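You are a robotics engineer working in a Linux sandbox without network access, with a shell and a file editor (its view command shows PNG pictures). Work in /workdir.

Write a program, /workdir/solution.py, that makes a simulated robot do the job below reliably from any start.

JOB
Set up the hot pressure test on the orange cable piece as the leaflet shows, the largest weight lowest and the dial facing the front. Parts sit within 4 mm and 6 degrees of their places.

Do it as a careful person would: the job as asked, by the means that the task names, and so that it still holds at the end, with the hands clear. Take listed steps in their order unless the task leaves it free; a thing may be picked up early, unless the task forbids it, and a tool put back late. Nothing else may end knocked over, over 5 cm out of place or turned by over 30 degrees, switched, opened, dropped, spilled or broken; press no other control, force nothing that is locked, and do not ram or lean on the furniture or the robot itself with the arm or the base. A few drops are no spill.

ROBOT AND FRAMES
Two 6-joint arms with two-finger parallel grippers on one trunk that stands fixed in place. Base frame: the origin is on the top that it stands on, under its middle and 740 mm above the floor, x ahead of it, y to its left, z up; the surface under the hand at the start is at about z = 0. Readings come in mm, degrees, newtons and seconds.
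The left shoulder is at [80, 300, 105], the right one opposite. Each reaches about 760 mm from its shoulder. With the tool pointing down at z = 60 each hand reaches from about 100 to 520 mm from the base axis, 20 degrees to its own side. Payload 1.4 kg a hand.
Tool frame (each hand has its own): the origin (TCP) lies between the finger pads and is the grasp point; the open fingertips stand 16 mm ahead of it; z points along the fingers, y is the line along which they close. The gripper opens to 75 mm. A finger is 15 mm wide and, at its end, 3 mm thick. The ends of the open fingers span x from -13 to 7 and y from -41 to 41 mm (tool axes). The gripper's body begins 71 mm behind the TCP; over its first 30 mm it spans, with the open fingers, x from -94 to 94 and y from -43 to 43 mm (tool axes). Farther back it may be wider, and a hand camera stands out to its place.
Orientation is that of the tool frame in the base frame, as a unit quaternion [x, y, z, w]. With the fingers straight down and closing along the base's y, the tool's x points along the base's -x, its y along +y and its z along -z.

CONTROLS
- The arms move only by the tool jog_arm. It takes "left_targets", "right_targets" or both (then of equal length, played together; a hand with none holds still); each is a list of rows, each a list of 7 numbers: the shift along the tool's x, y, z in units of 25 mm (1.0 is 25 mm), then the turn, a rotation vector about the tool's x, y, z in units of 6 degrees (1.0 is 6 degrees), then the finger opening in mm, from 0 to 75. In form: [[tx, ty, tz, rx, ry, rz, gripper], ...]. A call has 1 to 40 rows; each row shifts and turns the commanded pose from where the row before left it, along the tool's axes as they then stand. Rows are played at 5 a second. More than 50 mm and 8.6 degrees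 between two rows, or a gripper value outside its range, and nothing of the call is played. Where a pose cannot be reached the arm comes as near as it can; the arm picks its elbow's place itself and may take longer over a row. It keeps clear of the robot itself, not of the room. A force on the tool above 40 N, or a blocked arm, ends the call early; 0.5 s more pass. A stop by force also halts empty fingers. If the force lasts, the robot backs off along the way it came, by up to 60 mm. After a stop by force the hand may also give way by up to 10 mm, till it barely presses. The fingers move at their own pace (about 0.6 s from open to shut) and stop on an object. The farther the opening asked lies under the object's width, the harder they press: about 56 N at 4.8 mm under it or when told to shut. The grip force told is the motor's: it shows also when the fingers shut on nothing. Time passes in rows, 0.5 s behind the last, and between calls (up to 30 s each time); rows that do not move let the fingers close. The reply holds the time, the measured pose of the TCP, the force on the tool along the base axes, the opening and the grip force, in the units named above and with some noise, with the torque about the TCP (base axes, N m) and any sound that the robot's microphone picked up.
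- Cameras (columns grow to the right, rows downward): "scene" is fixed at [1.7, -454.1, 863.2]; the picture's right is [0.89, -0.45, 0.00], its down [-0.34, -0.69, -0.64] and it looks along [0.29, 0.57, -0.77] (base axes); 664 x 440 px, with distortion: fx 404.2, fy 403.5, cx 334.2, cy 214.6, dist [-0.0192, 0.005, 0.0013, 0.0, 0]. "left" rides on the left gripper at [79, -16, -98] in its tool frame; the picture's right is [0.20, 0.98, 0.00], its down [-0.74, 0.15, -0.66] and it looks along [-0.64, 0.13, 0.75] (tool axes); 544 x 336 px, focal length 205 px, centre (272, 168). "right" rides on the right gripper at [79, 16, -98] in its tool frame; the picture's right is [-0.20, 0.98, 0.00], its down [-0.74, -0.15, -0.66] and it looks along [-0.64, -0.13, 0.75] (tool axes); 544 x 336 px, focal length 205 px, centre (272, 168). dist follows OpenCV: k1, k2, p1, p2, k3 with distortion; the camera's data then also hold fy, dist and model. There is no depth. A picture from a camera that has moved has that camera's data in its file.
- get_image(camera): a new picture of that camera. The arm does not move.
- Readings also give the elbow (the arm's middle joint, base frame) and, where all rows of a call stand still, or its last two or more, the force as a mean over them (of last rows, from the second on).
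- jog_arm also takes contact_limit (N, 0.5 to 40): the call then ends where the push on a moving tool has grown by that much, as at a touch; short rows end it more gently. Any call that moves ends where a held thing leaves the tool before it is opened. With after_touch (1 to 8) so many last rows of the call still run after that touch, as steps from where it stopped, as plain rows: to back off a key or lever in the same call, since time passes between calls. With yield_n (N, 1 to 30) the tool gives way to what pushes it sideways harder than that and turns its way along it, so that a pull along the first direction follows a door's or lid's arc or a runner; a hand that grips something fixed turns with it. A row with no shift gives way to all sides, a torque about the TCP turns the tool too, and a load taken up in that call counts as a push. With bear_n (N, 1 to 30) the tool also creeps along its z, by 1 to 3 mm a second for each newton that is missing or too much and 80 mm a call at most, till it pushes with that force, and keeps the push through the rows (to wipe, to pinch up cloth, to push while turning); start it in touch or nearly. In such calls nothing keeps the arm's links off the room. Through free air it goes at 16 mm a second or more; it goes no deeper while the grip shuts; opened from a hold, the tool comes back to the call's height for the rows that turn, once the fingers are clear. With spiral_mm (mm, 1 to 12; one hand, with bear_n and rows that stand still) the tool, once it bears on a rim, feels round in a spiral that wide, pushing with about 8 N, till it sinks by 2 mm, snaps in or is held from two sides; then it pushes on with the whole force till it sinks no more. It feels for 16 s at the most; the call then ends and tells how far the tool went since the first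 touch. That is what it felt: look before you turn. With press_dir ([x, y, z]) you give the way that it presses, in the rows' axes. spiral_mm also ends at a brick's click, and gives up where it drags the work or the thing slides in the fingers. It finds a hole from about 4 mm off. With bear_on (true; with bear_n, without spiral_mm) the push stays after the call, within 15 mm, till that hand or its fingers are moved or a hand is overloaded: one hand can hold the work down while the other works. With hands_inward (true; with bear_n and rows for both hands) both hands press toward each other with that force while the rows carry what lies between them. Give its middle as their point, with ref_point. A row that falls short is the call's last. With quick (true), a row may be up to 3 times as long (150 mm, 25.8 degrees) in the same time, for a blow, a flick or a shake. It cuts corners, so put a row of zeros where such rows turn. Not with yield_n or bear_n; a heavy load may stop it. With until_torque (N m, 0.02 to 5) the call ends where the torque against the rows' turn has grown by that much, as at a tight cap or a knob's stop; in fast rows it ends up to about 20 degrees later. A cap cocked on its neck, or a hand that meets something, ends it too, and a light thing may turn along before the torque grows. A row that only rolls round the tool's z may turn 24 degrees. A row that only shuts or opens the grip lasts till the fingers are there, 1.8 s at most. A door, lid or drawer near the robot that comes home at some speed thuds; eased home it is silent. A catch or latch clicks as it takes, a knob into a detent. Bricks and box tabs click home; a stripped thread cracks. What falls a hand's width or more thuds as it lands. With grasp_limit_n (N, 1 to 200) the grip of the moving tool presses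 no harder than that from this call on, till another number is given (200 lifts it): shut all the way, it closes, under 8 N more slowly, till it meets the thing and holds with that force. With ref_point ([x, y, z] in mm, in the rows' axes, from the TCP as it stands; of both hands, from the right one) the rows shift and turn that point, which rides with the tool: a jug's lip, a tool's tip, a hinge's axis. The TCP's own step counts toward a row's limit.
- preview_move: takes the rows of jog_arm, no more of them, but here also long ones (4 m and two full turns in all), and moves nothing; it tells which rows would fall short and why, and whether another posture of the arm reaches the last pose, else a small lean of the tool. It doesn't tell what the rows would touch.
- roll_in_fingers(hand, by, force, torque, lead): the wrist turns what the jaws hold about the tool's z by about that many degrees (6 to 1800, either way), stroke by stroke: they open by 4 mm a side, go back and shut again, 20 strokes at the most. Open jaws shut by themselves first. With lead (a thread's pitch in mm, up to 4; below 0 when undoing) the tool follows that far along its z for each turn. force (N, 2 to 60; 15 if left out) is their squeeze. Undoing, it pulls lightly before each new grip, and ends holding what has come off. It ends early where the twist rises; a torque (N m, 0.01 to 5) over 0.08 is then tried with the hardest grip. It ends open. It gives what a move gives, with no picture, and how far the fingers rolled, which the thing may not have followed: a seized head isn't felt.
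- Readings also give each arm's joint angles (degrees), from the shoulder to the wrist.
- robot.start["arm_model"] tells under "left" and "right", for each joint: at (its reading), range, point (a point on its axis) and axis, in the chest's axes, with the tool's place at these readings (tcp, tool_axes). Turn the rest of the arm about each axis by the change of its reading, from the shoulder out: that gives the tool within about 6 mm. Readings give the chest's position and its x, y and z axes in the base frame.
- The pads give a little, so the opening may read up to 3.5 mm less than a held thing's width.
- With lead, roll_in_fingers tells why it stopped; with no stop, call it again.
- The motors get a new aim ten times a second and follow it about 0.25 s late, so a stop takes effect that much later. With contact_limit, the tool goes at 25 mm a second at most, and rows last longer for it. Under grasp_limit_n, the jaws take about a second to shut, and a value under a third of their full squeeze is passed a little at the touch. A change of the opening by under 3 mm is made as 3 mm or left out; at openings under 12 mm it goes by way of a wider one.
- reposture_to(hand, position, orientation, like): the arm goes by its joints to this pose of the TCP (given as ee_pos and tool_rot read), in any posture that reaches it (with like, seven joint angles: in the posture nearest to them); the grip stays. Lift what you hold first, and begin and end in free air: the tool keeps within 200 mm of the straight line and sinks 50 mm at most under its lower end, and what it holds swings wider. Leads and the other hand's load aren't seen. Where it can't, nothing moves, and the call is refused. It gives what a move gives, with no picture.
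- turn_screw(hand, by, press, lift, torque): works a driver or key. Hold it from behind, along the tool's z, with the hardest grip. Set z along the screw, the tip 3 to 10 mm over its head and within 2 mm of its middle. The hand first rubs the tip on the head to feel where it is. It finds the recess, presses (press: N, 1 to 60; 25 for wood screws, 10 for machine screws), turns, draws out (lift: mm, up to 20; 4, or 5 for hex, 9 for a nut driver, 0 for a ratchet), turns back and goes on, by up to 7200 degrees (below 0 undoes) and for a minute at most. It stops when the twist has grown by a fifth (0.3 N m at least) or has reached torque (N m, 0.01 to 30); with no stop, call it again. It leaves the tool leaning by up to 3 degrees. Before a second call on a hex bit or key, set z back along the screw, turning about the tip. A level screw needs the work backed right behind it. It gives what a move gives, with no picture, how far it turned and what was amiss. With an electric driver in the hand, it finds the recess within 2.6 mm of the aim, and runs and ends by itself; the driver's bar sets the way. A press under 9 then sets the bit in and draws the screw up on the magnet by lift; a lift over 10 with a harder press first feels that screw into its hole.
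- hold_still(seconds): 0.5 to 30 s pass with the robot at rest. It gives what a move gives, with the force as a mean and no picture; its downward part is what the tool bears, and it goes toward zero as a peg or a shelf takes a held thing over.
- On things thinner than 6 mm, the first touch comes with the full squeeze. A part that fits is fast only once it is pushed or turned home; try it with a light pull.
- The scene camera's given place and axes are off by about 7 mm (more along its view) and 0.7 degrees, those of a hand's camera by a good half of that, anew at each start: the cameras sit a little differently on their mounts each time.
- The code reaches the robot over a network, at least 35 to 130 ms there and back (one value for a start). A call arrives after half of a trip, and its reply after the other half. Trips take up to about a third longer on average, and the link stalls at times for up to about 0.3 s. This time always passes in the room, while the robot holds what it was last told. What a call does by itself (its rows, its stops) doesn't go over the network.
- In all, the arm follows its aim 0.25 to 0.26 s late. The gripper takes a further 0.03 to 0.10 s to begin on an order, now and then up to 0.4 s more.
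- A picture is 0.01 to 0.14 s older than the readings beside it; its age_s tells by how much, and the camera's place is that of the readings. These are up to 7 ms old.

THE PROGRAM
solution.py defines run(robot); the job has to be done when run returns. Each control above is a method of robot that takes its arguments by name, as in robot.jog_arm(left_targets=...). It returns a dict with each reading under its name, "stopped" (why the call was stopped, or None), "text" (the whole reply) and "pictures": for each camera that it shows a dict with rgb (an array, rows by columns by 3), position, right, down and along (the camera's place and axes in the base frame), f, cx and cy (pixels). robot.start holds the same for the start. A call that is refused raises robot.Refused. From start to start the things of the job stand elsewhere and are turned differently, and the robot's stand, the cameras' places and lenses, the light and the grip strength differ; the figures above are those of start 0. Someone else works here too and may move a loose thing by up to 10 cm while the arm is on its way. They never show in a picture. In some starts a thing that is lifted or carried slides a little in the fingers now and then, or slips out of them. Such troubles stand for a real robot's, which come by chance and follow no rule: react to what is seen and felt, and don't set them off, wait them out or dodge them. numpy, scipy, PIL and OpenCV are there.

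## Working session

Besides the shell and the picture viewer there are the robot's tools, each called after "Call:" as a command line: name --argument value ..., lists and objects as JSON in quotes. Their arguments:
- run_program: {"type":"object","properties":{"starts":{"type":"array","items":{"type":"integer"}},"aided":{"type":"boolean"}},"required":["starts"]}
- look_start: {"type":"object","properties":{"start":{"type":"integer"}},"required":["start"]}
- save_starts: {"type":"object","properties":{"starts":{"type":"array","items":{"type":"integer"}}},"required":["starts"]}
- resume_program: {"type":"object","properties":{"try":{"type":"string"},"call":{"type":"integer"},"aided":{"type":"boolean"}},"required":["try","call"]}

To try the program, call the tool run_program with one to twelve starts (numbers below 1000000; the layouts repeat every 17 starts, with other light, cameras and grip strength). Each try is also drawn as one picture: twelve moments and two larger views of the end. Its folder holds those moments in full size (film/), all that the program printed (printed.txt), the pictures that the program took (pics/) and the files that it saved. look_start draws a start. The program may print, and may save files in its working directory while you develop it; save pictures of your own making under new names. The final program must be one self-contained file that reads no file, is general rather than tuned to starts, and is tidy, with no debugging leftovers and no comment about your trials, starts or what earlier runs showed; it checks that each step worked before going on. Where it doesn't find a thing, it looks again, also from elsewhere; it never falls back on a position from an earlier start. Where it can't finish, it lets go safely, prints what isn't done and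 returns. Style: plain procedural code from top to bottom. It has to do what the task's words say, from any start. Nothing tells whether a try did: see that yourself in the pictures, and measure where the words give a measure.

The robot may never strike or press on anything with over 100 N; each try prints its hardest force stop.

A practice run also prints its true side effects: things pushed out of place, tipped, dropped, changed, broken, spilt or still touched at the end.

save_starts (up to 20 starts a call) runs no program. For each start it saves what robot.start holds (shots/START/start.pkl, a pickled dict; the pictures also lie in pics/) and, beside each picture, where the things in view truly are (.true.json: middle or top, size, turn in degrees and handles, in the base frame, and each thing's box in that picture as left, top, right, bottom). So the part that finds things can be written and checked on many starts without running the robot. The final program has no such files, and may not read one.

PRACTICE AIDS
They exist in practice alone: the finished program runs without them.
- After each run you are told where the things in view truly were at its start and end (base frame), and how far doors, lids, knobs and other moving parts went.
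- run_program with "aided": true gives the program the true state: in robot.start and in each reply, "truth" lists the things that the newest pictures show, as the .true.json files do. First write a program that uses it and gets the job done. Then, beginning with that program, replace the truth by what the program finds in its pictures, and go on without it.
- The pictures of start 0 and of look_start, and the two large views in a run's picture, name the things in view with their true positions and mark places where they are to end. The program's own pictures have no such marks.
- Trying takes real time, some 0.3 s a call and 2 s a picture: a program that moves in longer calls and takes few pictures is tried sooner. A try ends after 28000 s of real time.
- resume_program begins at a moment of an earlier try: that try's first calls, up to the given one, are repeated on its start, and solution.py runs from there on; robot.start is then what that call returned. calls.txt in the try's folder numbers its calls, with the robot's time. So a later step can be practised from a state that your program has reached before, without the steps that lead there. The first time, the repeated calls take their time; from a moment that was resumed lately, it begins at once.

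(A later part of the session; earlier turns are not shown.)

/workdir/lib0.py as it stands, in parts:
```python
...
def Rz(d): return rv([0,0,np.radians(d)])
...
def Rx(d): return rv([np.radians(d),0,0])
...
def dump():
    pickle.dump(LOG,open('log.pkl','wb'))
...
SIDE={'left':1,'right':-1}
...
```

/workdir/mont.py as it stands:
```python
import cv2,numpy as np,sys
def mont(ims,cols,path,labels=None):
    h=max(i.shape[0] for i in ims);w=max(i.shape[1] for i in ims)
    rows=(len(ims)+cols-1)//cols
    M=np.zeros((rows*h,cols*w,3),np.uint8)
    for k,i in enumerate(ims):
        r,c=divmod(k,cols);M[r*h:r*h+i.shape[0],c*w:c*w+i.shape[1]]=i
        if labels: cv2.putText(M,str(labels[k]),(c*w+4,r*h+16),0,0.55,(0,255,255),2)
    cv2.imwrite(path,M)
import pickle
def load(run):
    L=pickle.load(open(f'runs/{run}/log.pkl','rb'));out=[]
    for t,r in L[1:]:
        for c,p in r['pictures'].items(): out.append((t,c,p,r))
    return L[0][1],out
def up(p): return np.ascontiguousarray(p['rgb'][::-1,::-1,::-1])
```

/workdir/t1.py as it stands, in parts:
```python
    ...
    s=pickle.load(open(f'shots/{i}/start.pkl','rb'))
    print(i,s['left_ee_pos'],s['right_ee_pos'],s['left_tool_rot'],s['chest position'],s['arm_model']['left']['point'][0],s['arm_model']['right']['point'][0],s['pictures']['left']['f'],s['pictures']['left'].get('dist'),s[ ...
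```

View /workdir/v/a0.png

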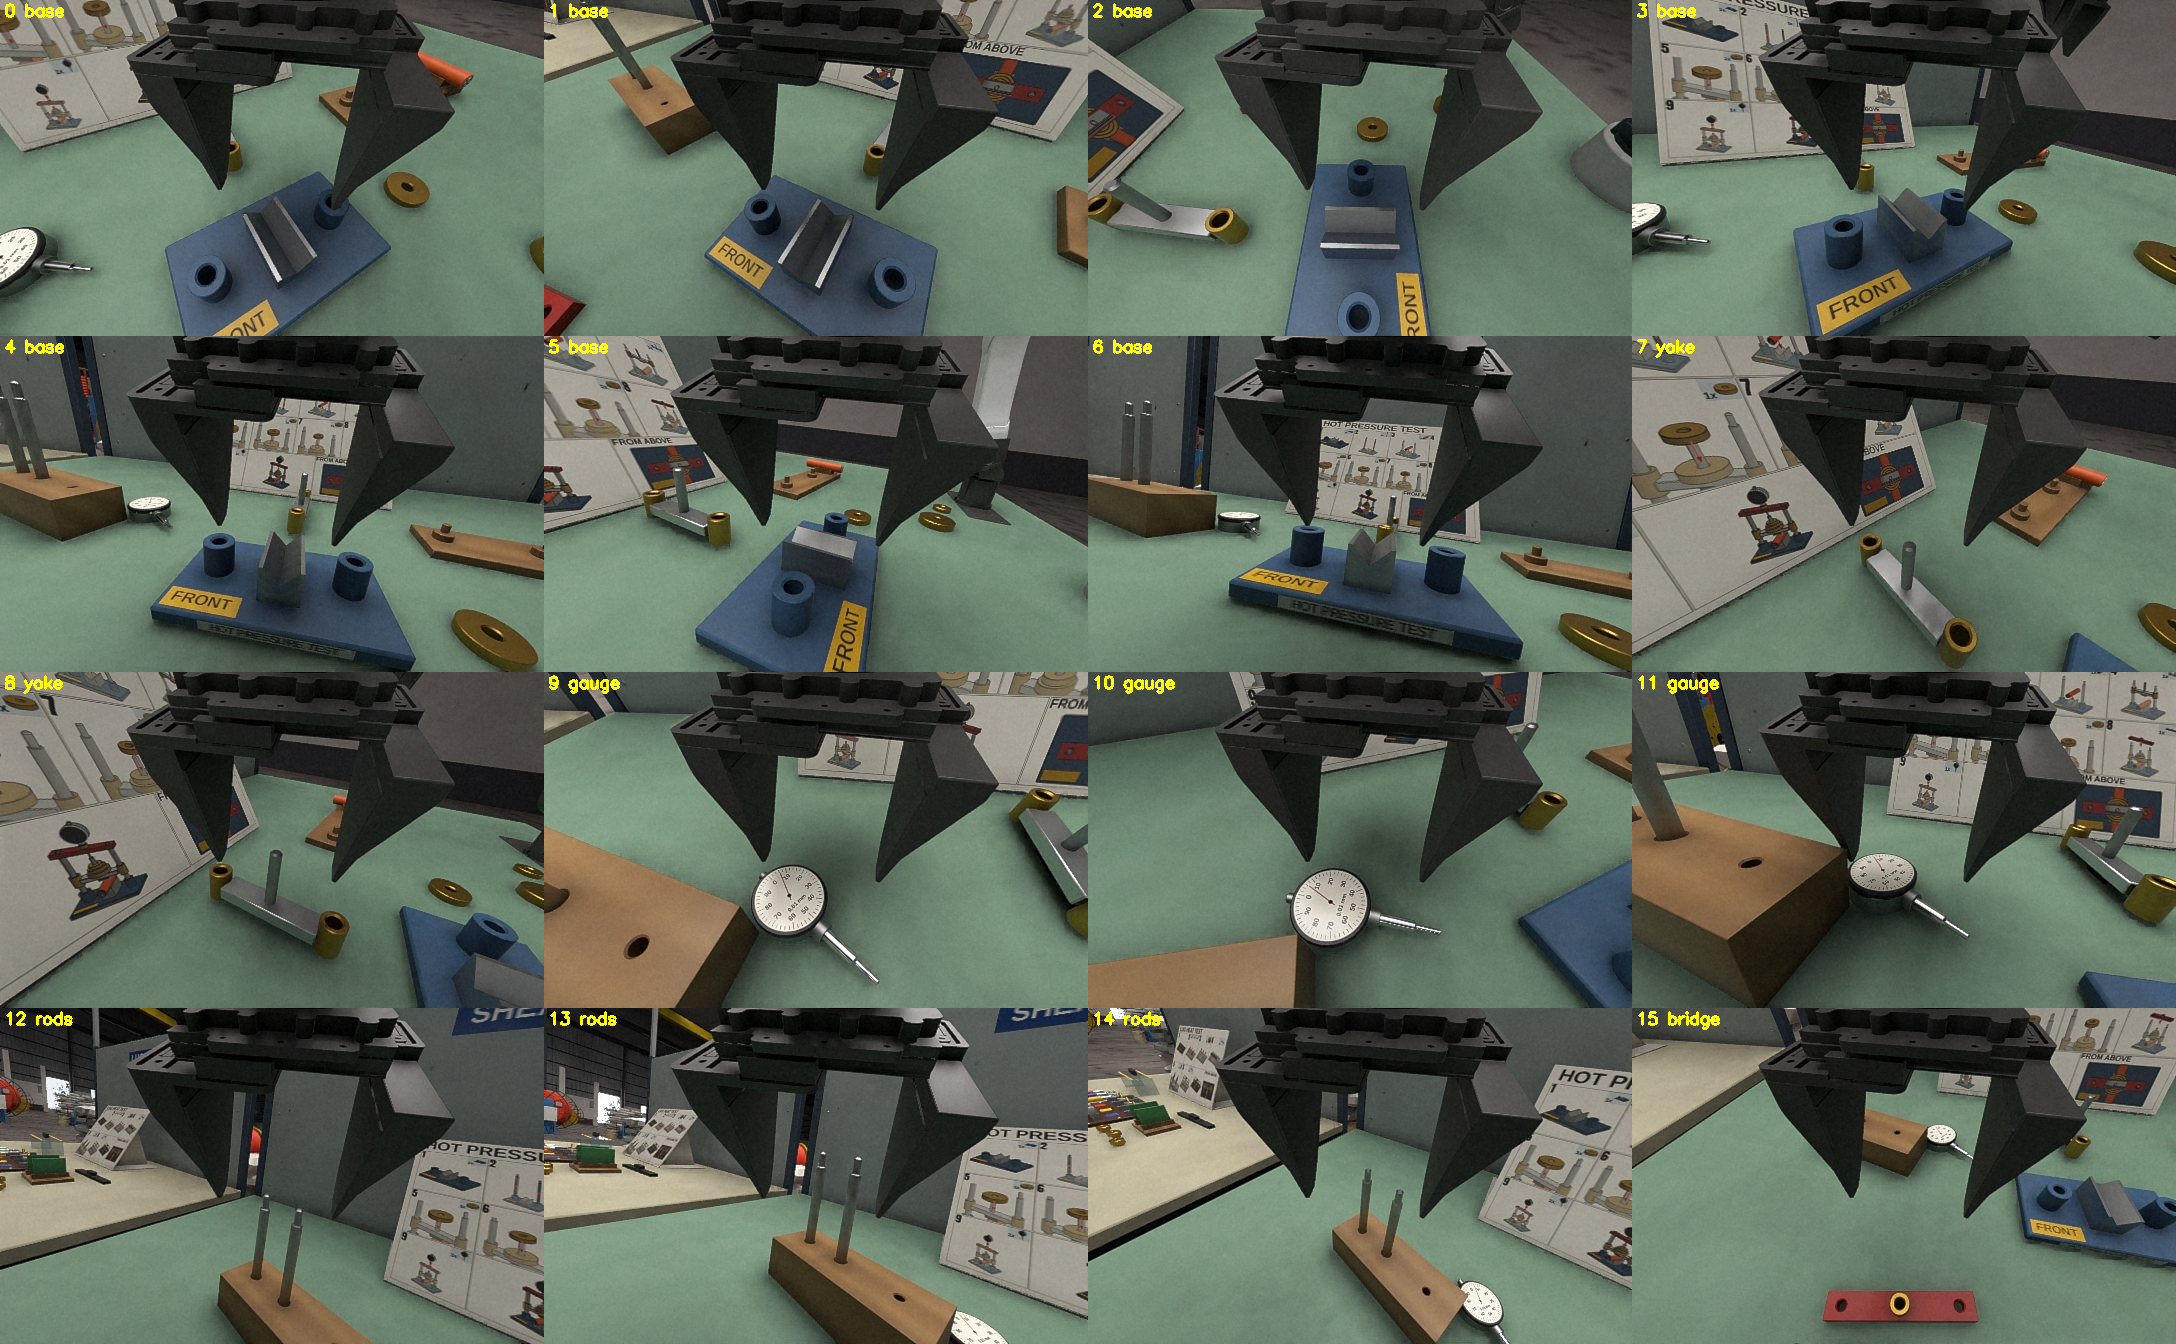

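View /workdir/v/a1.png

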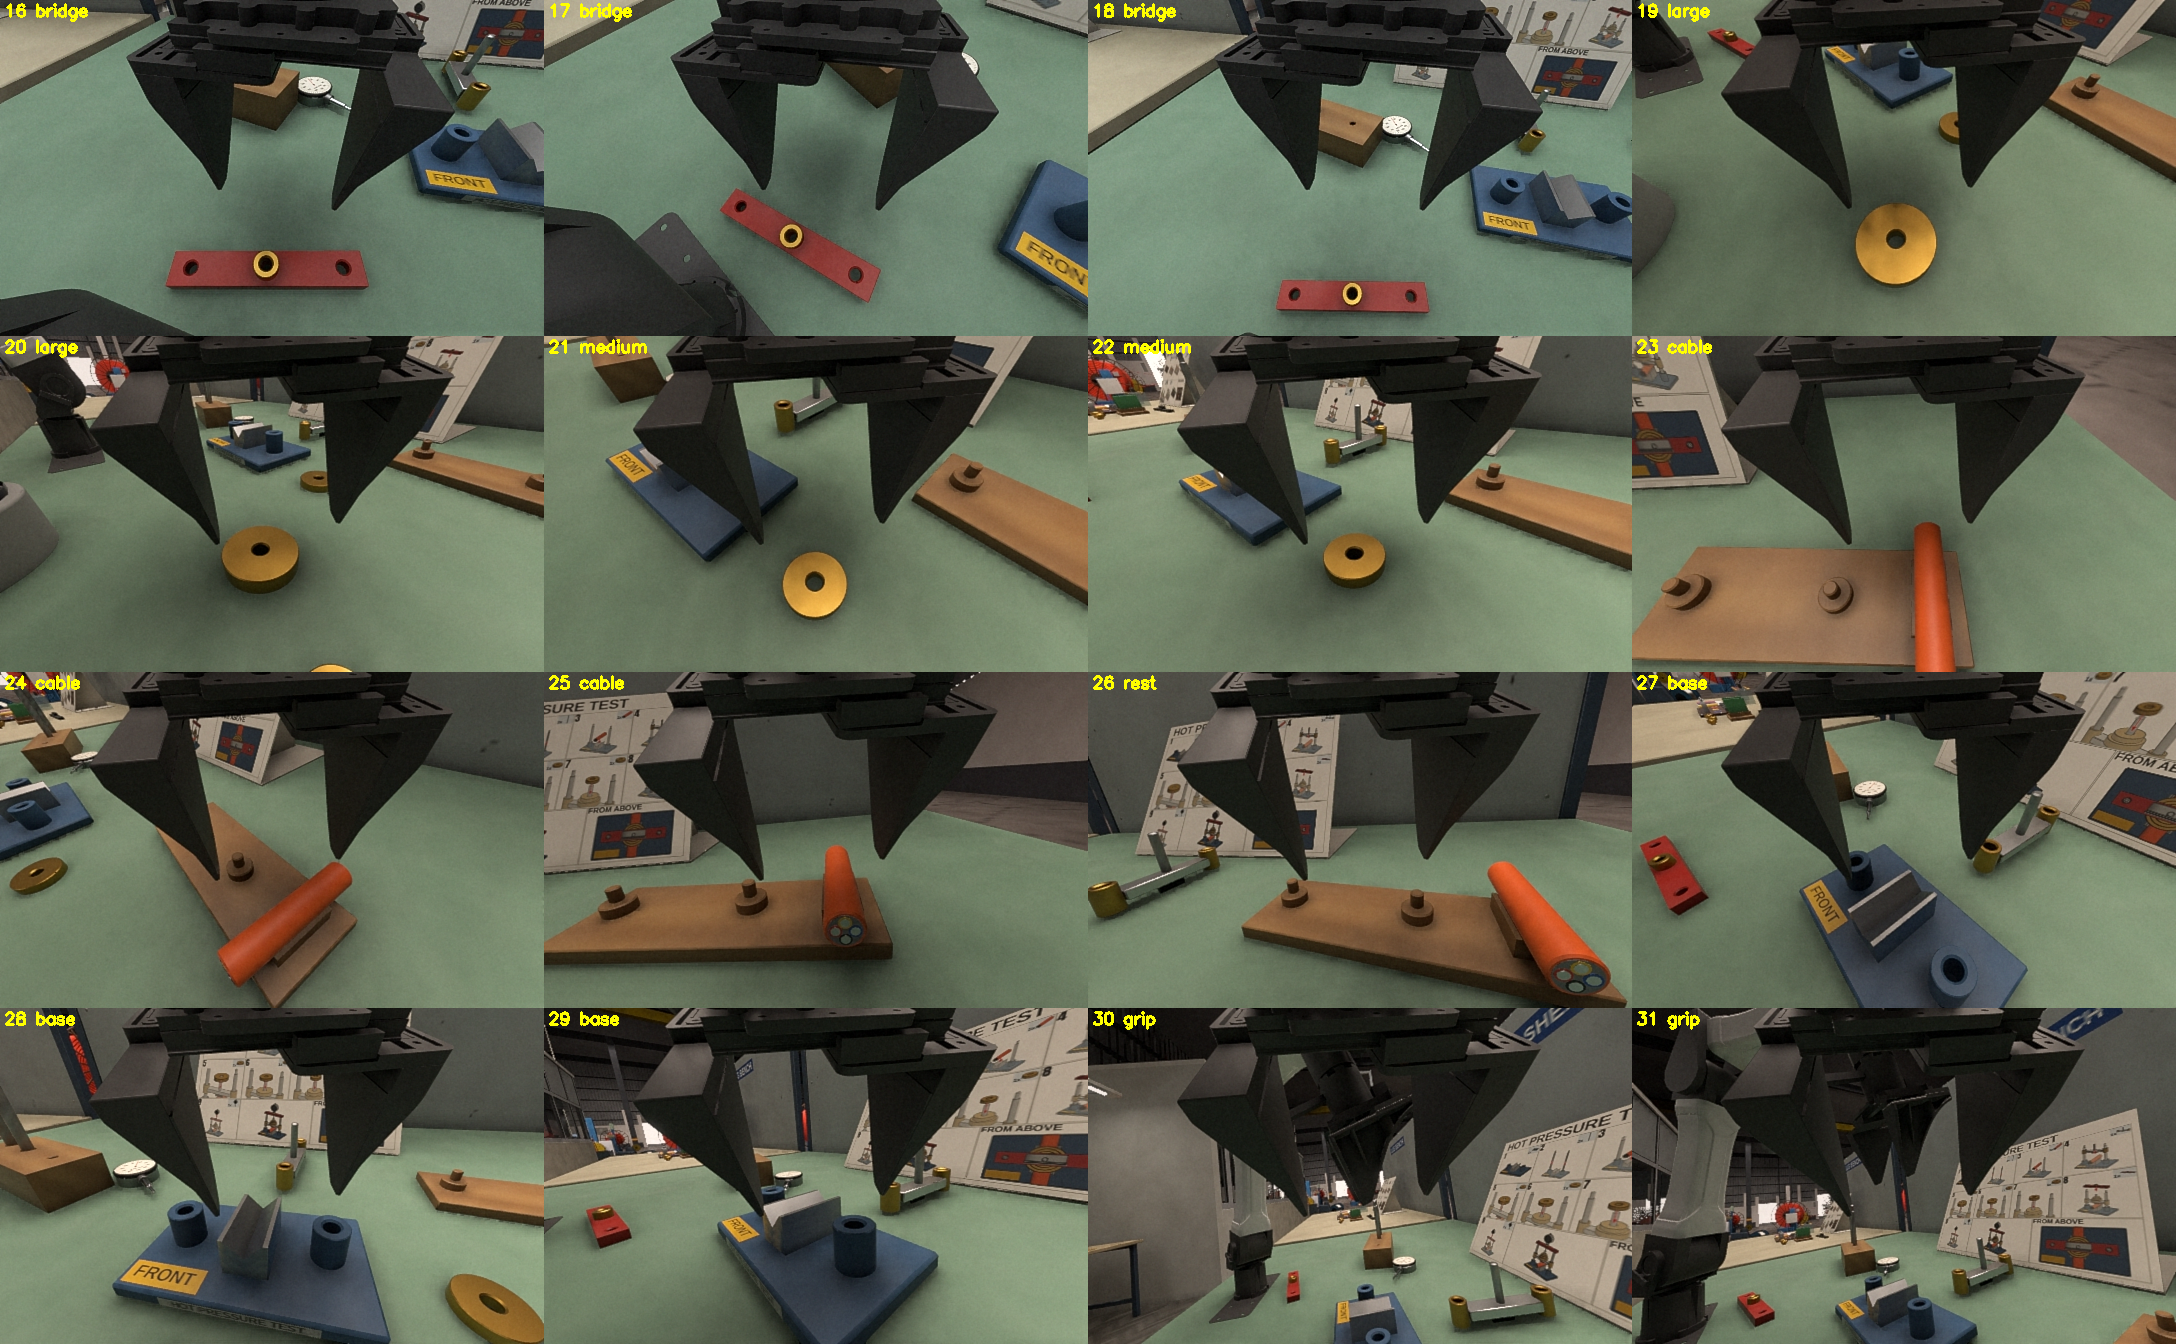

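View /workdir/v/a2.png

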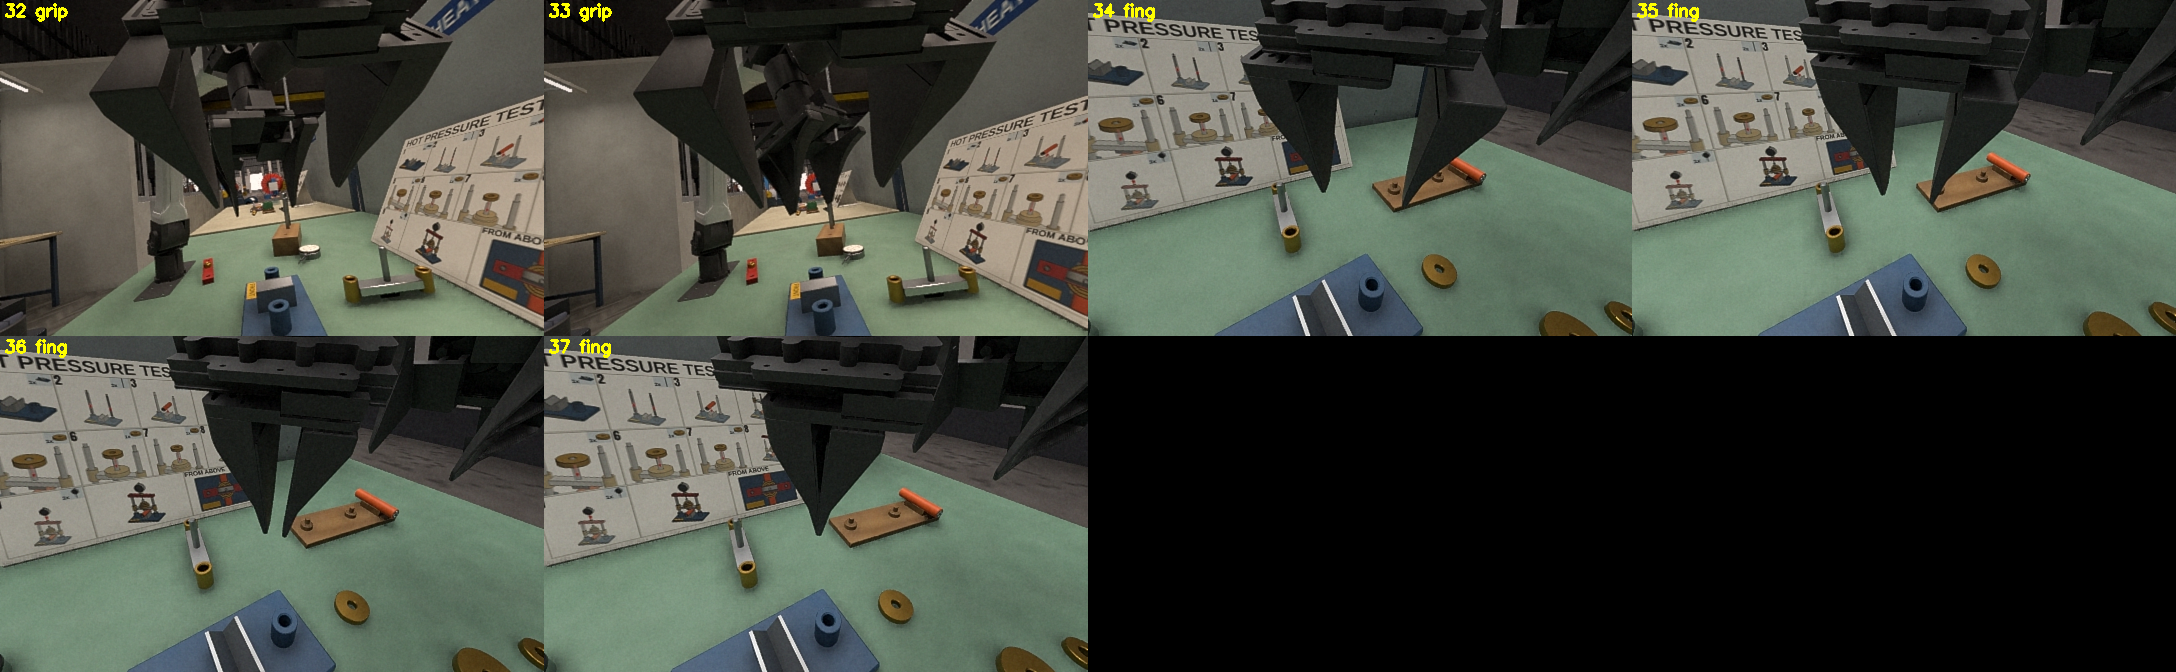

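```bash
cd /workdir; cat > eng.py <<'E'
import numpy as np, cv2
from scipy.spatial import ConvexHull
from scipy.spatial.transform import Rotation as Rot
def unit(v): return v/np.linalg.norm(v,axis=-1,keepdims=True)
def frame(p,R=None):
    T=np.eye(4);T[:3,3]=p
    if R is not None: T[:3,:3]=R
    return T
def inv(T): return frame(-T[:3,:3].T@T[:3,3],T[:3,:3].T)
def app(T,P): return np.asarray(P)@T[:3,:3].T+T[:3,3]
def nudge(v): return frame(v[:3],Rot.from_rotvec(np.radians(v[3:])).as_matrix())
def hull(pts,col,edges=None):
    pts=np.array(pts,float);H=ConvexHull(pts)
    if edges is None:
        edges=[]
        for i,tri in enumerate(H.simplices):
            for k,j in enumerate(H.neighbors[i]):
                if j>i and H.equations[i,:3]@H.equations[j,:3]<0.97: edges.append(np.delete(tri,k))
    return dict(planes=np.unique(H.equations.round(6),axis=0),col=col,pts=pts,lines=[pts[list(e)] for e in edges])
def box(x0,x1,y0,y1,z0,z1,col):
    return hull([[x,y,z] for x in (x0,x1) for y in (y0,y1) for z in (z0,z1)],col)
def cyl(a,b,r,col,bore=0,rims=(0,1)):
    a=np.array(a,float);b=np.array(b,float);w=unit(b-a);u=unit(np.cross(w,[0.36,0.48,0.8]))
    return dict(a=a,len=np.linalg.norm(b-a),ax=np.array([u,np.cross(w,u),w]),r=r,bore=bore,col=col,rims=rims)
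def outline(model,eye,step,lay=None):
    P=[];Tn=[];ID=[]
    def seg(a,b,i):
        n=lay[i] if lay else max(int(np.linalg.norm(b-a)/step),1)
        P.append(a+np.outer((np.arange(n)+.5)/n,b-a));Tn.append(np.tile(unit(b-a),(n,1)));ID.append(np.full(n,i))
    i=0
    for s in model:
        if 'planes' in s:
            for a,b in s['lines']: seg(a,b,i);i+=1
            continue
        u,v,w=s['ax']
        for r in (s['r'],s['bore']):
            for e in s['rims'] if r else ():
                n=lay[i] if lay else max(int(6.28*r/step),12);t=np.arange(n)*2*np.pi/n
                c,sn=np.cos(t)[:,None],np.sin(t)[:,None]
                P.append(s['a']+e*s['len']*w+r*(c*u+sn*v));Tn.append(c*v-sn*u);ID.append(np.full(n,i));i+=1
        e=s['ax']@(eye-s['a']);d=np.hypot(e[0],e[1])
        for sg in (-1,1):
            t=np.arctan2(e[1],e[0])+sg*np.arccos(min(s['r']/d,1));a=s['a']+s['r']*(np.cos(t)*u+np.sin(t)*v)
            seg(a,a+s['len']*w,i);i+=1
    return np.vstack(P),np.vstack(Tn),np.concatenate(ID)
def hits(s,eye,D,grow):
    """entry parameter t along eye+t*D, inf where missed"""
    with np.errstate(all='ignore'):
        if 'planes' in s:
            N=s['planes'];k=D@N[:,:3].T;t=-(N[:,:3]@eye+N[:,3]-grow)/k
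            t0=np.where(k<0,t,-np.inf).max(1);t1=np.where(k>=0,t,np.inf).min(1)
        else:
            e=s['ax']@(eye-s['a']);d=D@s['ax'].T
            A=d[:,0]**2+d[:,1]**2;B=d[:,:2]@e[:2];q=np.sqrt(B*B-A*(e[:2]@e[:2]-(s['r']+grow)**2))
            za=(-grow-e[2])/d[:,2];zb=(s['len']+grow-e[2])/d[:,2]
            t0=np.maximum((-B-q)/A,np.minimum(za,zb));t1=np.minimum((q-B)/A,np.maximum(za,zb))
        return np.where((t0<t1)&(t1>0),t0,np.inf)
def hidden(scene,Pc,own=None):
    """scene: list of (model, pose in camera); Pc points in camera frame"""
    out=np.zeros(len(Pc),bool)
    for k,(m,T,grow) in enumerate(scene):
        eye=-T[:3,:3].T@T[:3,3];D=Pc@T[:3,:3]
        for s in m: out|=hits(s,eye,D,grow)<1
    return out
def proj(p,Pc): return Pc[:,:2]/Pc[:,2:]*p['f']+[p['cx']-.5,p['cy']-.5]
def prep(p):
    if 'soft' not in p: p['soft']=cv2.GaussianBlur(p['rgb'].astype(np.float32),(0,0),0.6)
    return p['soft']
def edge_search(p,uv,n,reach):
    img=prep(p);o=np.arange(-reach-1.5,reach+1.6,0.5);t=n[:,::-1]*[1,-1]
    prof=0
    for k in (-1,0,1):
        xy=(uv[:,None]+k*t[:,None]+o[None,:,None]*n[:,None]).astype(np.float32)
        prof=prof+cv2.remap(img,xy[...,0],xy[...,1],cv2.INTER_CUBIC,borderMode=cv2.BORDER_REPLICATE)/3
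    g=np.linalg.norm(prof[:,2:]-prof[:,:-2],axis=2);o=o[1:-1]
    peak=(g[:,1:-1]>=g[:,:-2])&(g[:,1:-1]>=g[:,2:])
    sc=peak*g[:,1:-1]/(g[:,1:-1]+12)*np.exp(-0.5*(o[1:-1]/(0.7*reach))**2)
    j=sc.argmax(1)+1;i=np.arange(len(uv));a,b,c=g[i,j-1],g[i,j],g[i,j+1]
    d=o[j]+0.25*np.clip((a-c)/np.minimum(a-2*b+c,-1e-6),-1,1)
    return d,b*(sc.max(1)>0)
def samples(p,model,T,scene,px=4):
    eye=-T[:3,:3].T@T[:3,3];step=max(np.linalg.norm(T[:3,3]),60)/p['f']*px
    P,Tn,ID=outline(model,eye,step);Pc=app(T,P)
    ok=Pc[:,2]>20;Pc[~ok,2]=20
    uv=proj(p,Pc);t=proj(p,Pc+0.1*Tn@T[:3,:3].T)-uv;ln=np.linalg.norm(t,axis=1)
    H,W=p['rgb'].shape[:2]
    ok&=(uv[:,0]>3)&(uv[:,0]<W-4)&(uv[:,1]>3)&(uv[:,1]<H-4)&(ln*Pc[:,2]/p['f']>0.025)
    ok[ok]=~hidden(scene,Pc[ok])
    n=t[:,::-1]*[1,-1]/(ln[:,None]+1e-9)
    return dict(P=P[ok],uv=uv[ok],n=n[ok],id=ID[ok],ok=ok,lay=np.bincount(ID).tolist(),eye=eye)
E
cat > models.py <<'E'
from eng import *
DIM=dict(pz=12,sx=55,sr=13,sb=6.8,sz=36,vx=14,vy=28,vz=43,vf=2,vb=31,lx0=-82,lx1=-22,ly0=-47,ly1=-25,
 yr=11,yb=7,yh=30,yz0=8,yz1=20,yw=12,pr=5,kx=16,
 bh=10,bb=4.7,br=8,bi=4.5,
 gc=25,gr=26,gs=4,gs0=-54,gs1=-30,gk=6,gp=2,gy=0,gb=25,gy1=-6,gt=3,
 rs=13,rt=4,hb=7,h3=4.5,h3x=45,wb=5.7,wl=12,wm=9.5,ws=8,rp=12)
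def build(d):
    g=type('D',(),d);M={}
    V=[hull([[sg*x,y,z] for x,z in ((0,g.pz),(g.vx,g.pz),(g.vx,g.vz),(g.vx-g.vf,g.vz),(0,g.vb)) for y in (-g.vy,g.vy)],'steel',
        [(2,3),(4,5),(6,7),(8,9)]+[(a+k,b+k) for a,b in ((0,2),(2,4),(6,8)) for k in (0,1)]) for sg in (-1,1)]
    lab=hull([[x,y,z] for z in (g.pz,g.pz+.3) for x in (g.lx0,g.lx1) for y in (g.ly0,g.ly1)],'yellow',[(4,5),(6,7),(4,6),(5,7)])
    bx=lambda x0,x1,y0,y1,z0,z1,c: hull([[x,y,z] for x in (x0,x1) for y in (y0,y1) for z in (z0,z1)],c,[(0,1),(2,3),(4,5),(6,7),(0,2),(1,3),(4,6),(5,7),(0,4),(1,5),(2,6),(3,7)])
    M['pressure rig base']=[bx(-85,85,-50,50,0,g.pz,'blue'),lab]+V+[cyl([x,0,g.pz],[x,0,g.sz],g.sr,'blue',g.sb) for x in (-g.sx,g.sx)]
    M['load yoke']=[cyl([x,0,0],[x,0,g.yh],g.yr,'brass',g.yb) for x in (-g.sx,g.sx)]+[bx(-g.sx+g.yr-2,g.sx-g.yr+2,-g.yw,g.yw,g.yz0,g.yz1,'steel'),cyl([0,0,g.yz1],[0,0,75],g.pr,'steel')]
    M['gauge bridge']=[bx(-70,70,-12,12,0,g.bh,'red'),cyl([0,0,g.bh],[0,0,22],g.br,'brass',g.bi)]+[cyl([x,0,g.bh-.1],[x,0,g.bh],g.bb,'red',0,(1,)) for x in (-g.sx,g.sx)]
    M['cable test piece']=[cyl([-50,0,11],[50,0,11],11,'orange')]
    M['guide rod']=[cyl([0,0,0],[0,0,153-g.rs],6,'steel'),cyl([0,0,153-g.rs],[0,0,153],g.rt,'steel')]
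    M['drilled plywood holder']=[bx(-90,90,-35,35,0,48,'wood'),cyl([g.h3x,0,47.9],[g.h3x,0,48],g.h3,'wood',0,(1,))]
    M['plywood yoke rest']=[bx(-115,115,-40,40,0,g.rp,'wood')]
    for n,r,h in (('large',26,g.wl),('medium',21,g.wm),('small',16,g.ws)): M[n+' ring weight']=[cyl([0,0,0],[0,0,h],r,'brass',g.wb)]
    M['dent gauge']=[cyl([0,-10,g.gc],[0,g.gy1,g.gc],26.5,'dark',g.gr-2),cyl([0,g.gy1,g.gc],[0,10,g.gc],g.gb,'steel'),cyl([0,g.gy,-g.gs1-54],[0,g.gy,-8],g.gs,'steel'),cyl([0,g.gy,-54],[0,g.gy,-g.gs1-54],g.gp,'steel'),cyl([0,g.gy,-8],[0,g.gy,0],g.gk,'steel'),cyl([0,g.gy,50],[0,g.gy,54],g.gt,'steel')]
    return M
E
python3 -c "
from mont import *
s,D=load('005_start0')
z=lambda i,x0,y0,x1,y1,s: cv2.resize(up(D[i][2])[y0:y1,x0:x1],None,fx=s,fy=s,interpolation=cv2.INTER_CUBIC)
mont([z(9,190,180,350,320,4),z(11,190,160,350,300,4),z(10,180,170,360,290,3.5),z(8,195,160,355,300,4),z(26,0,135,140,255,4.5),z(32,320,220,460,320,4.5),z(6,120,170,320,300,3.2),z(13,240,130,360,270,4),z(16,150,200,310,320,4)],3,'v/a.png')
"
```

```text
(no output)
```

View /workdir/v/a.png

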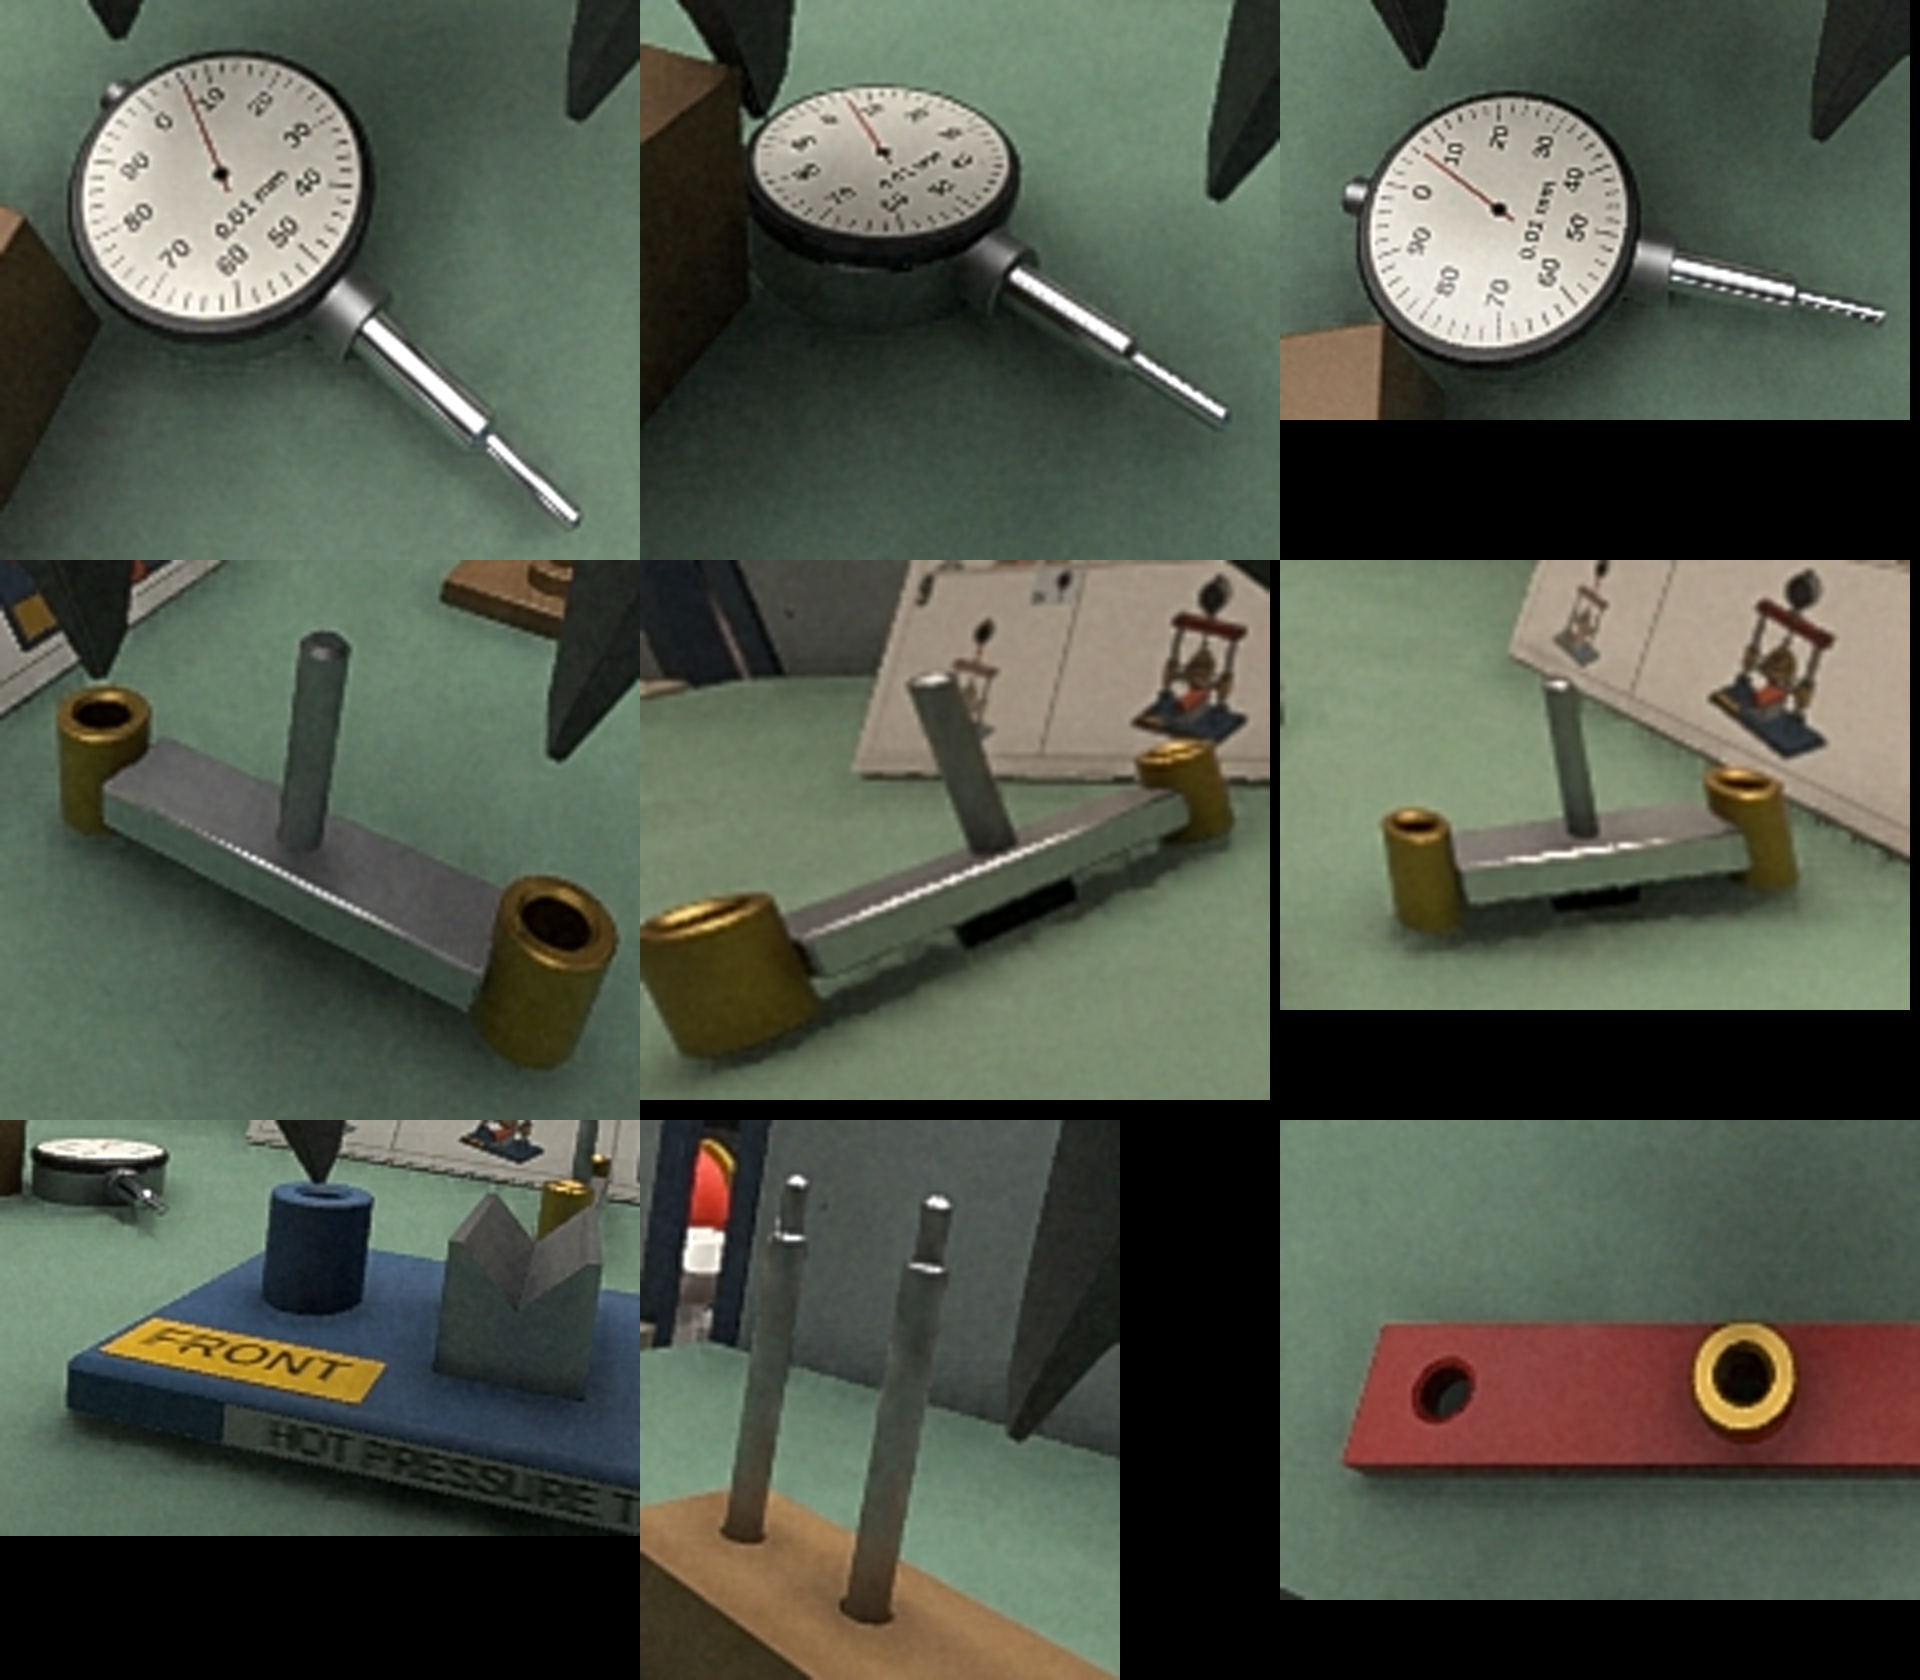

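```bash
cd /workdir; cat > off.py <<'E'
from lib0 import *
from eng import *
from mont import *
import models
def campose(p): 
    R=np.array([p['right'],p['down'],p['along']]).T;u,_,v=np.linalg.svd(R);return frame(p['position'],u@v)
def truth_pose(t,facedown=False):
    c=np.array(t['centre'],float);R=Rz(t['yaw'])
    if t['name']=='dent gauge': return frame(c,R@Rx(90 if facedown else -90))
    if t['name']=='load yoke' and t['tilt']>80:
        R=R@Rx(90 if facedown else -90);return frame(c-R@[0,0,37.5],R)
    c[2]=t['foot_top_z'][0];return frame(c,R)
def fmask(pics):
    A=np.array([p['rgb'].max(2) for p in pics]);m=(np.percentile(A,85,axis=0)<75).astype(np.uint8)
    m[:110]=0
    n,l=cv2.connectedComponents(m);m=(l==np.bincount(l[325][l[325]>0]).argmax()).astype(np.uint8)
    c=cv2.findContours(m,cv2.RETR_EXTERNAL,cv2.CHAIN_APPROX_NONE)[0];cv2.drawContours(m,c,-1,1,-1)
    m=cv2.morphologyEx(m,cv2.MORPH_CLOSE,np.ones((41,41),np.uint8))
    return cv2.dilate(m,np.ones((9,9),np.uint8))>0
def collect(p,C,objs,M,mask,px=4,skip=()):
    Ci=inv(C);scene=[(M[n],Ci@T,-0.3) for n,T in objs];out=[]
    for k,(n,T) in enumerate(objs):
        if n in skip: continue
        Tc=Ci@T
        if Tc[2,3]<30 or np.linalg.norm(Tc[:3,3])>560: continue
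        s=samples(p,M[n],Tc,scene,px)
        if len(s['uv'])==0: continue
        keep=~mask[s['uv'][:,1].round().astype(int),s['uv'][:,0].round().astype(int)]
        idx=np.flatnonzero(s['ok'])[keep]
        for key in ('P','uv','n','id'): s[key]=s[key][keep]
        s['idx']=idx;s['k']=k
        if len(idx)>3: out.append(s)
    return out
def gradmaps(p,blur):
    g=prep(p);gx=cv2.Sobel(g,-1,1,0)/8;gy=cv2.Sobel(g,-1,0,1)/8;out=[]
    for a in np.arange(8)*np.pi/8:
        m=np.linalg.norm(gx*np.cos(a)+gy*np.sin(a),axis=2);m=m*m/(m*m+25)
        out.append(cv2.GaussianBlur(m,(0,0),blur)-cv2.GaussianBlur(m,(0,0),8))
    return np.array(out)
def coarse(p,C,objs,M,mask,rng=7,st=0.7):
    S=collect(p,C,objs,M,mask,6);Pc=np.vstack([app(inv(C)@objs[s['k']][1],s['P']) for s in S]);n=np.vstack([s['n'] for s in S])
    b=np.round(np.arctan2(n[:,1],n[:,0])/np.pi*8).astype(int)%8;G=gradmaps(p,1.8)
    a=np.arange(-rng,rng+.1,st);W=np.array(np.meshgrid(a,a,a[::2])).reshape(3,-1).T
    Rs=Rot.from_rotvec(np.radians(W)).as_matrix();Q=np.einsum('kji,nj->kni',Rs,Pc)
    uv=proj(p,Q.reshape(-1,3)).round().astype(int).reshape(len(W),-1,2)
    sc=G[b,uv[...,1].clip(0,335),uv[...,0].clip(0,543)].mean(1);k=sc.argmax()
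    return C@frame([0,0,0],Rs[k]),sc[k]
def fitcam(p,C,objs,M,mask,reaches=(8,6,4,4,3,2,2,2)):
    for reach in reaches:
        S=collect(p,C,objs,M,mask);Pc=np.vstack([app(inv(C)@objs[s['k']][1],s['P']) for s in S]);n=np.vstack([s['n'] for s in S]);uv=np.vstack([s['uv'] for s in S])
        d,g=edge_search(p,uv,n,reach)
        J=np.array([((proj(p,app(inv(nudge(e*1e-3)),Pc))-uv)*n).sum(1)*1e3 for e in np.eye(6)]).T
        x=np.zeros(6)
        for _ in range(4):
            w=g*g/(g*g+100)/(1+((d-J@x)/(reach/4))**2)
            x=np.linalg.solve(J.T@(J*w[:,None])+np.eye(6)*.02,J.T@(w*d))
        C=C@nudge(x)
    return C,np.mean((np.abs(d-J@x)<.7)&(g>5)),len(d)
def draw(p,C,objs,M,mask,s=2,flip=True):
    im=cv2.resize(np.ascontiguousarray(p['rgb'][...,::-1]),None,fx=s,fy=s,interpolation=cv2.INTER_CUBIC)
    for S in collect(p,C,objs,M,mask,3):
        for u in S['uv']: cv2.circle(im,tuple(((u+.5)*s*16-8).round().astype(int)),12,(255,0,255),-1,cv2.LINE_AA,4)
    return np.ascontiguousarray(im[::-1,::-1]) if flip else im
E
sed -i 's/gc=25,gr=26,gs=4,gs0=-54,gs1=-30,gk=6,gp=2/gc=23,gr=26,gs=4,gs1=-17,gk=7,gk0=-11,gp=2/; s/cyl(\[0,g.gy,-g.gs1-54\],\[0,g.gy,-8\]/cyl([0,g.gy,-g.gs1-54],[0,g.gy,g.gk0]/; s/cyl(\[0,g.gy,-8\],\[0,g.gy,0\]/cyl([0,g.gy,g.gk0],[0,g.gy,0]/; s/cyl(\[0,g.gy,50\]/cyl([0,g.gy,48]/' models.py
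cat > t3.py <<'E'
from off import *
s,D=load('005_start0');M=models.build(models.DIM)
objs=[(t['name'],truth_pose(t)) for t in s['truth'] if t['name']!='leaflet']
print([o[0] for o in objs])
masks={h:fmask([d[2] for d in D[:34] if d[1]==h]) for h in SIDE}
Cs=[];ims=[]
for i,(t,h,p,r) in enumerate(D):
    C0=campose(p);C,sc=coarse(p,C0,objs,M,masks[h]);C,q,n=fitcam(p,C,objs,M,masks[h]);Cs.append(C)
    E=inv(C0)@C;print(i,t,h,round(sc,2),round(q,2),n,E[:3,3],np.degrees(Rot.from_matrix(E[:3,:3]).as_rotvec()))
    ims.append(draw(p,C,objs,M,masks[h]))
pickle.dump((Cs,objs,masks),open('c0.pkl','wb'))
mont([ims[i] for i in (1,6,11,13)],2,'v/a.png')
E
time python3 t3.py
```

```text
['guide rod', 'guide rod', 'cable test piece', 'load yoke', 'large ring weight', 'medium ring weight', 'small ring weight', 'gauge bridge', 'dent gauge', 'drilled plywood holder', 'plywood yoke rest', 'pressure rig base']
0 base left 0.18 0.61 662 [ 1.9   4.33 -2.13] [1.09 1.81 0.04]
1 base left 0.22 0.63 635 [ 0.23  1.3  -0.25] [-0.4   1.65  0.19]
2 base left 0.2 0.56 520 [ 6.19  2.74 -3.21] [ 2.07  0.18 -1.83]
3 base left 0.17 0.59 678 [ 2.76  2.65 -2.82] [1.71 1.4  0.18]
4 base left 0.16 0.57 989 [4.23 1.33 0.67] [-0.01  1.48  0.65]
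5 base left 0.17 0.61 736 [ 3.01  3.02 -3.99] [ 2.17  0.84 -1.47]
6 base left 0.15 0.6 936 [ 5.66 -1.14  1.93] [-0.39  1.03  0.9 ]
7 yoke left 0.2 0.7 339 [ 2.61  0.89 -3.1 ] [ 1.72  1.02 -0.9 ]
8 yoke left 0.19 0.63 484 [ 1.84  0.63 -3.27] [ 1.89  0.77 -1.76]
9 gauge left 0.16 0.59 420 [-6.87  4.59 -7.11] [0.26 3.23 0.94]
10 gauge left 0.12 0.53 429 [ 2.02  7.07 -5.39] [ 1.52  1.32 -0.52]
11 gauge left 0.14 0.49 520 [-2.79  3.25 -2.89] [1.55 1.72 0.17]
12 rods left 0.21 0.82 204 [-0.96  7.67 -5.81] [ 2.47  0.88 -0.73]
13 rods left 0.19 0.78 281 [-3.24  2.81 -6.94] [ 1.69  1.52 -0.59]
14 rods left 0.22 0.76 311 [-4.76  6.7  -5.48] [ 1.86  1.63 -0.73]
15 bridge left 0.19 0.58 651 [-0.89  1.7  -2.74] [ 0.34  1.54 -0.41]
16 bridge left 0.21 0.57 640 [-1.91  3.91 -2.96] [ 0.73  1.79 -0.21]
17 bridge left 0.21 0.57 361 [-0.1  -0.15 -0.2 ] [-0.66  0.84 -0.33]
18 bridge left 0.18 0.56 654 [-1.74  3.38 -3.01] [ 0.61  1.52 -0.53]
19 large right 0.15 0.58 411 [-12.88   6.88   4.73] [ 3.04  2.33 -3.24]
20 large right 0.15 0.66 472 [-13.5    3.72   4.28] [ 3.24  2.67 -3.76]
21 medium right 0.13 0.43 590 [-4.49  6.03  1.4 ] [ 1.22  0.66 -4.71]
22 medium right 0.12 0.6 459 [-10.44   7.25   5.26] [ 4.02  2.49 -3.6 ]
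23 cable right 0.32 0.85 258 [ 0.69 10.81  3.48] [ 3.32  2.31 -3.59]
24 cable right 0.24 0.7 479 [-3.4   4.55  4.94] [ 1.74  3.23 -1.85]
25 cable right 0.3 0.8 302 [-1.87 -1.27  3.86] [ 2.1   2.82 -3.3 ]
26 rest right 0.14 0.52 412 [-1.27  5.42  3.97] [ 3.53  2.58 -2.95]
27 base right 0.13 0.45 844 [-6.75  2.79  4.07] [ 2.2   1.02 -4.68]
28 base right 0.09 0.34 952 [-6.12 -2.29  6.43] [ 0.67  0.12 -5.35]
29 base right 0.14 0.44 747 [-5.42 -3.92  0.69] [ 2.54  0.94 -3.49]
30 grip right 0.24 0.71 498 [-9.14 -8.8  -0.19] [ 0.28  2.06 -1.08]
31 grip right 0.19 0.58 574 [-13.14  -5.57   5.46] [ 2.81  2.47 -3.59]
32 grip right 0.22 0.67 401 [-8.04 -8.31  4.68] [-0.11  2.26 -0.53]
33 grip right 0.22 0.68 401 [-8.38 -8.27  4.48] [-0.08  2.36 -0.58]
34 fing left 0.23 0.69 445 [ 2.76  3.37 -1.51] [1.64 1.78 0.02]
35 fing left 0.24 0.69 449 [ 2.84  3.12 -1.43] [1.61 1.68 0.06]
36 fing left 0.23 0.68 444 [ 2.86  3.31 -1.31] [1.64 1.73 0.03]
37 fing left 0.23 0.69 447 [ 2.76  3.09 -1.64] [1.58 1.77 0.1 ]
real	0m40.498s
user	0m36.786s
sys	0m3.150s
```

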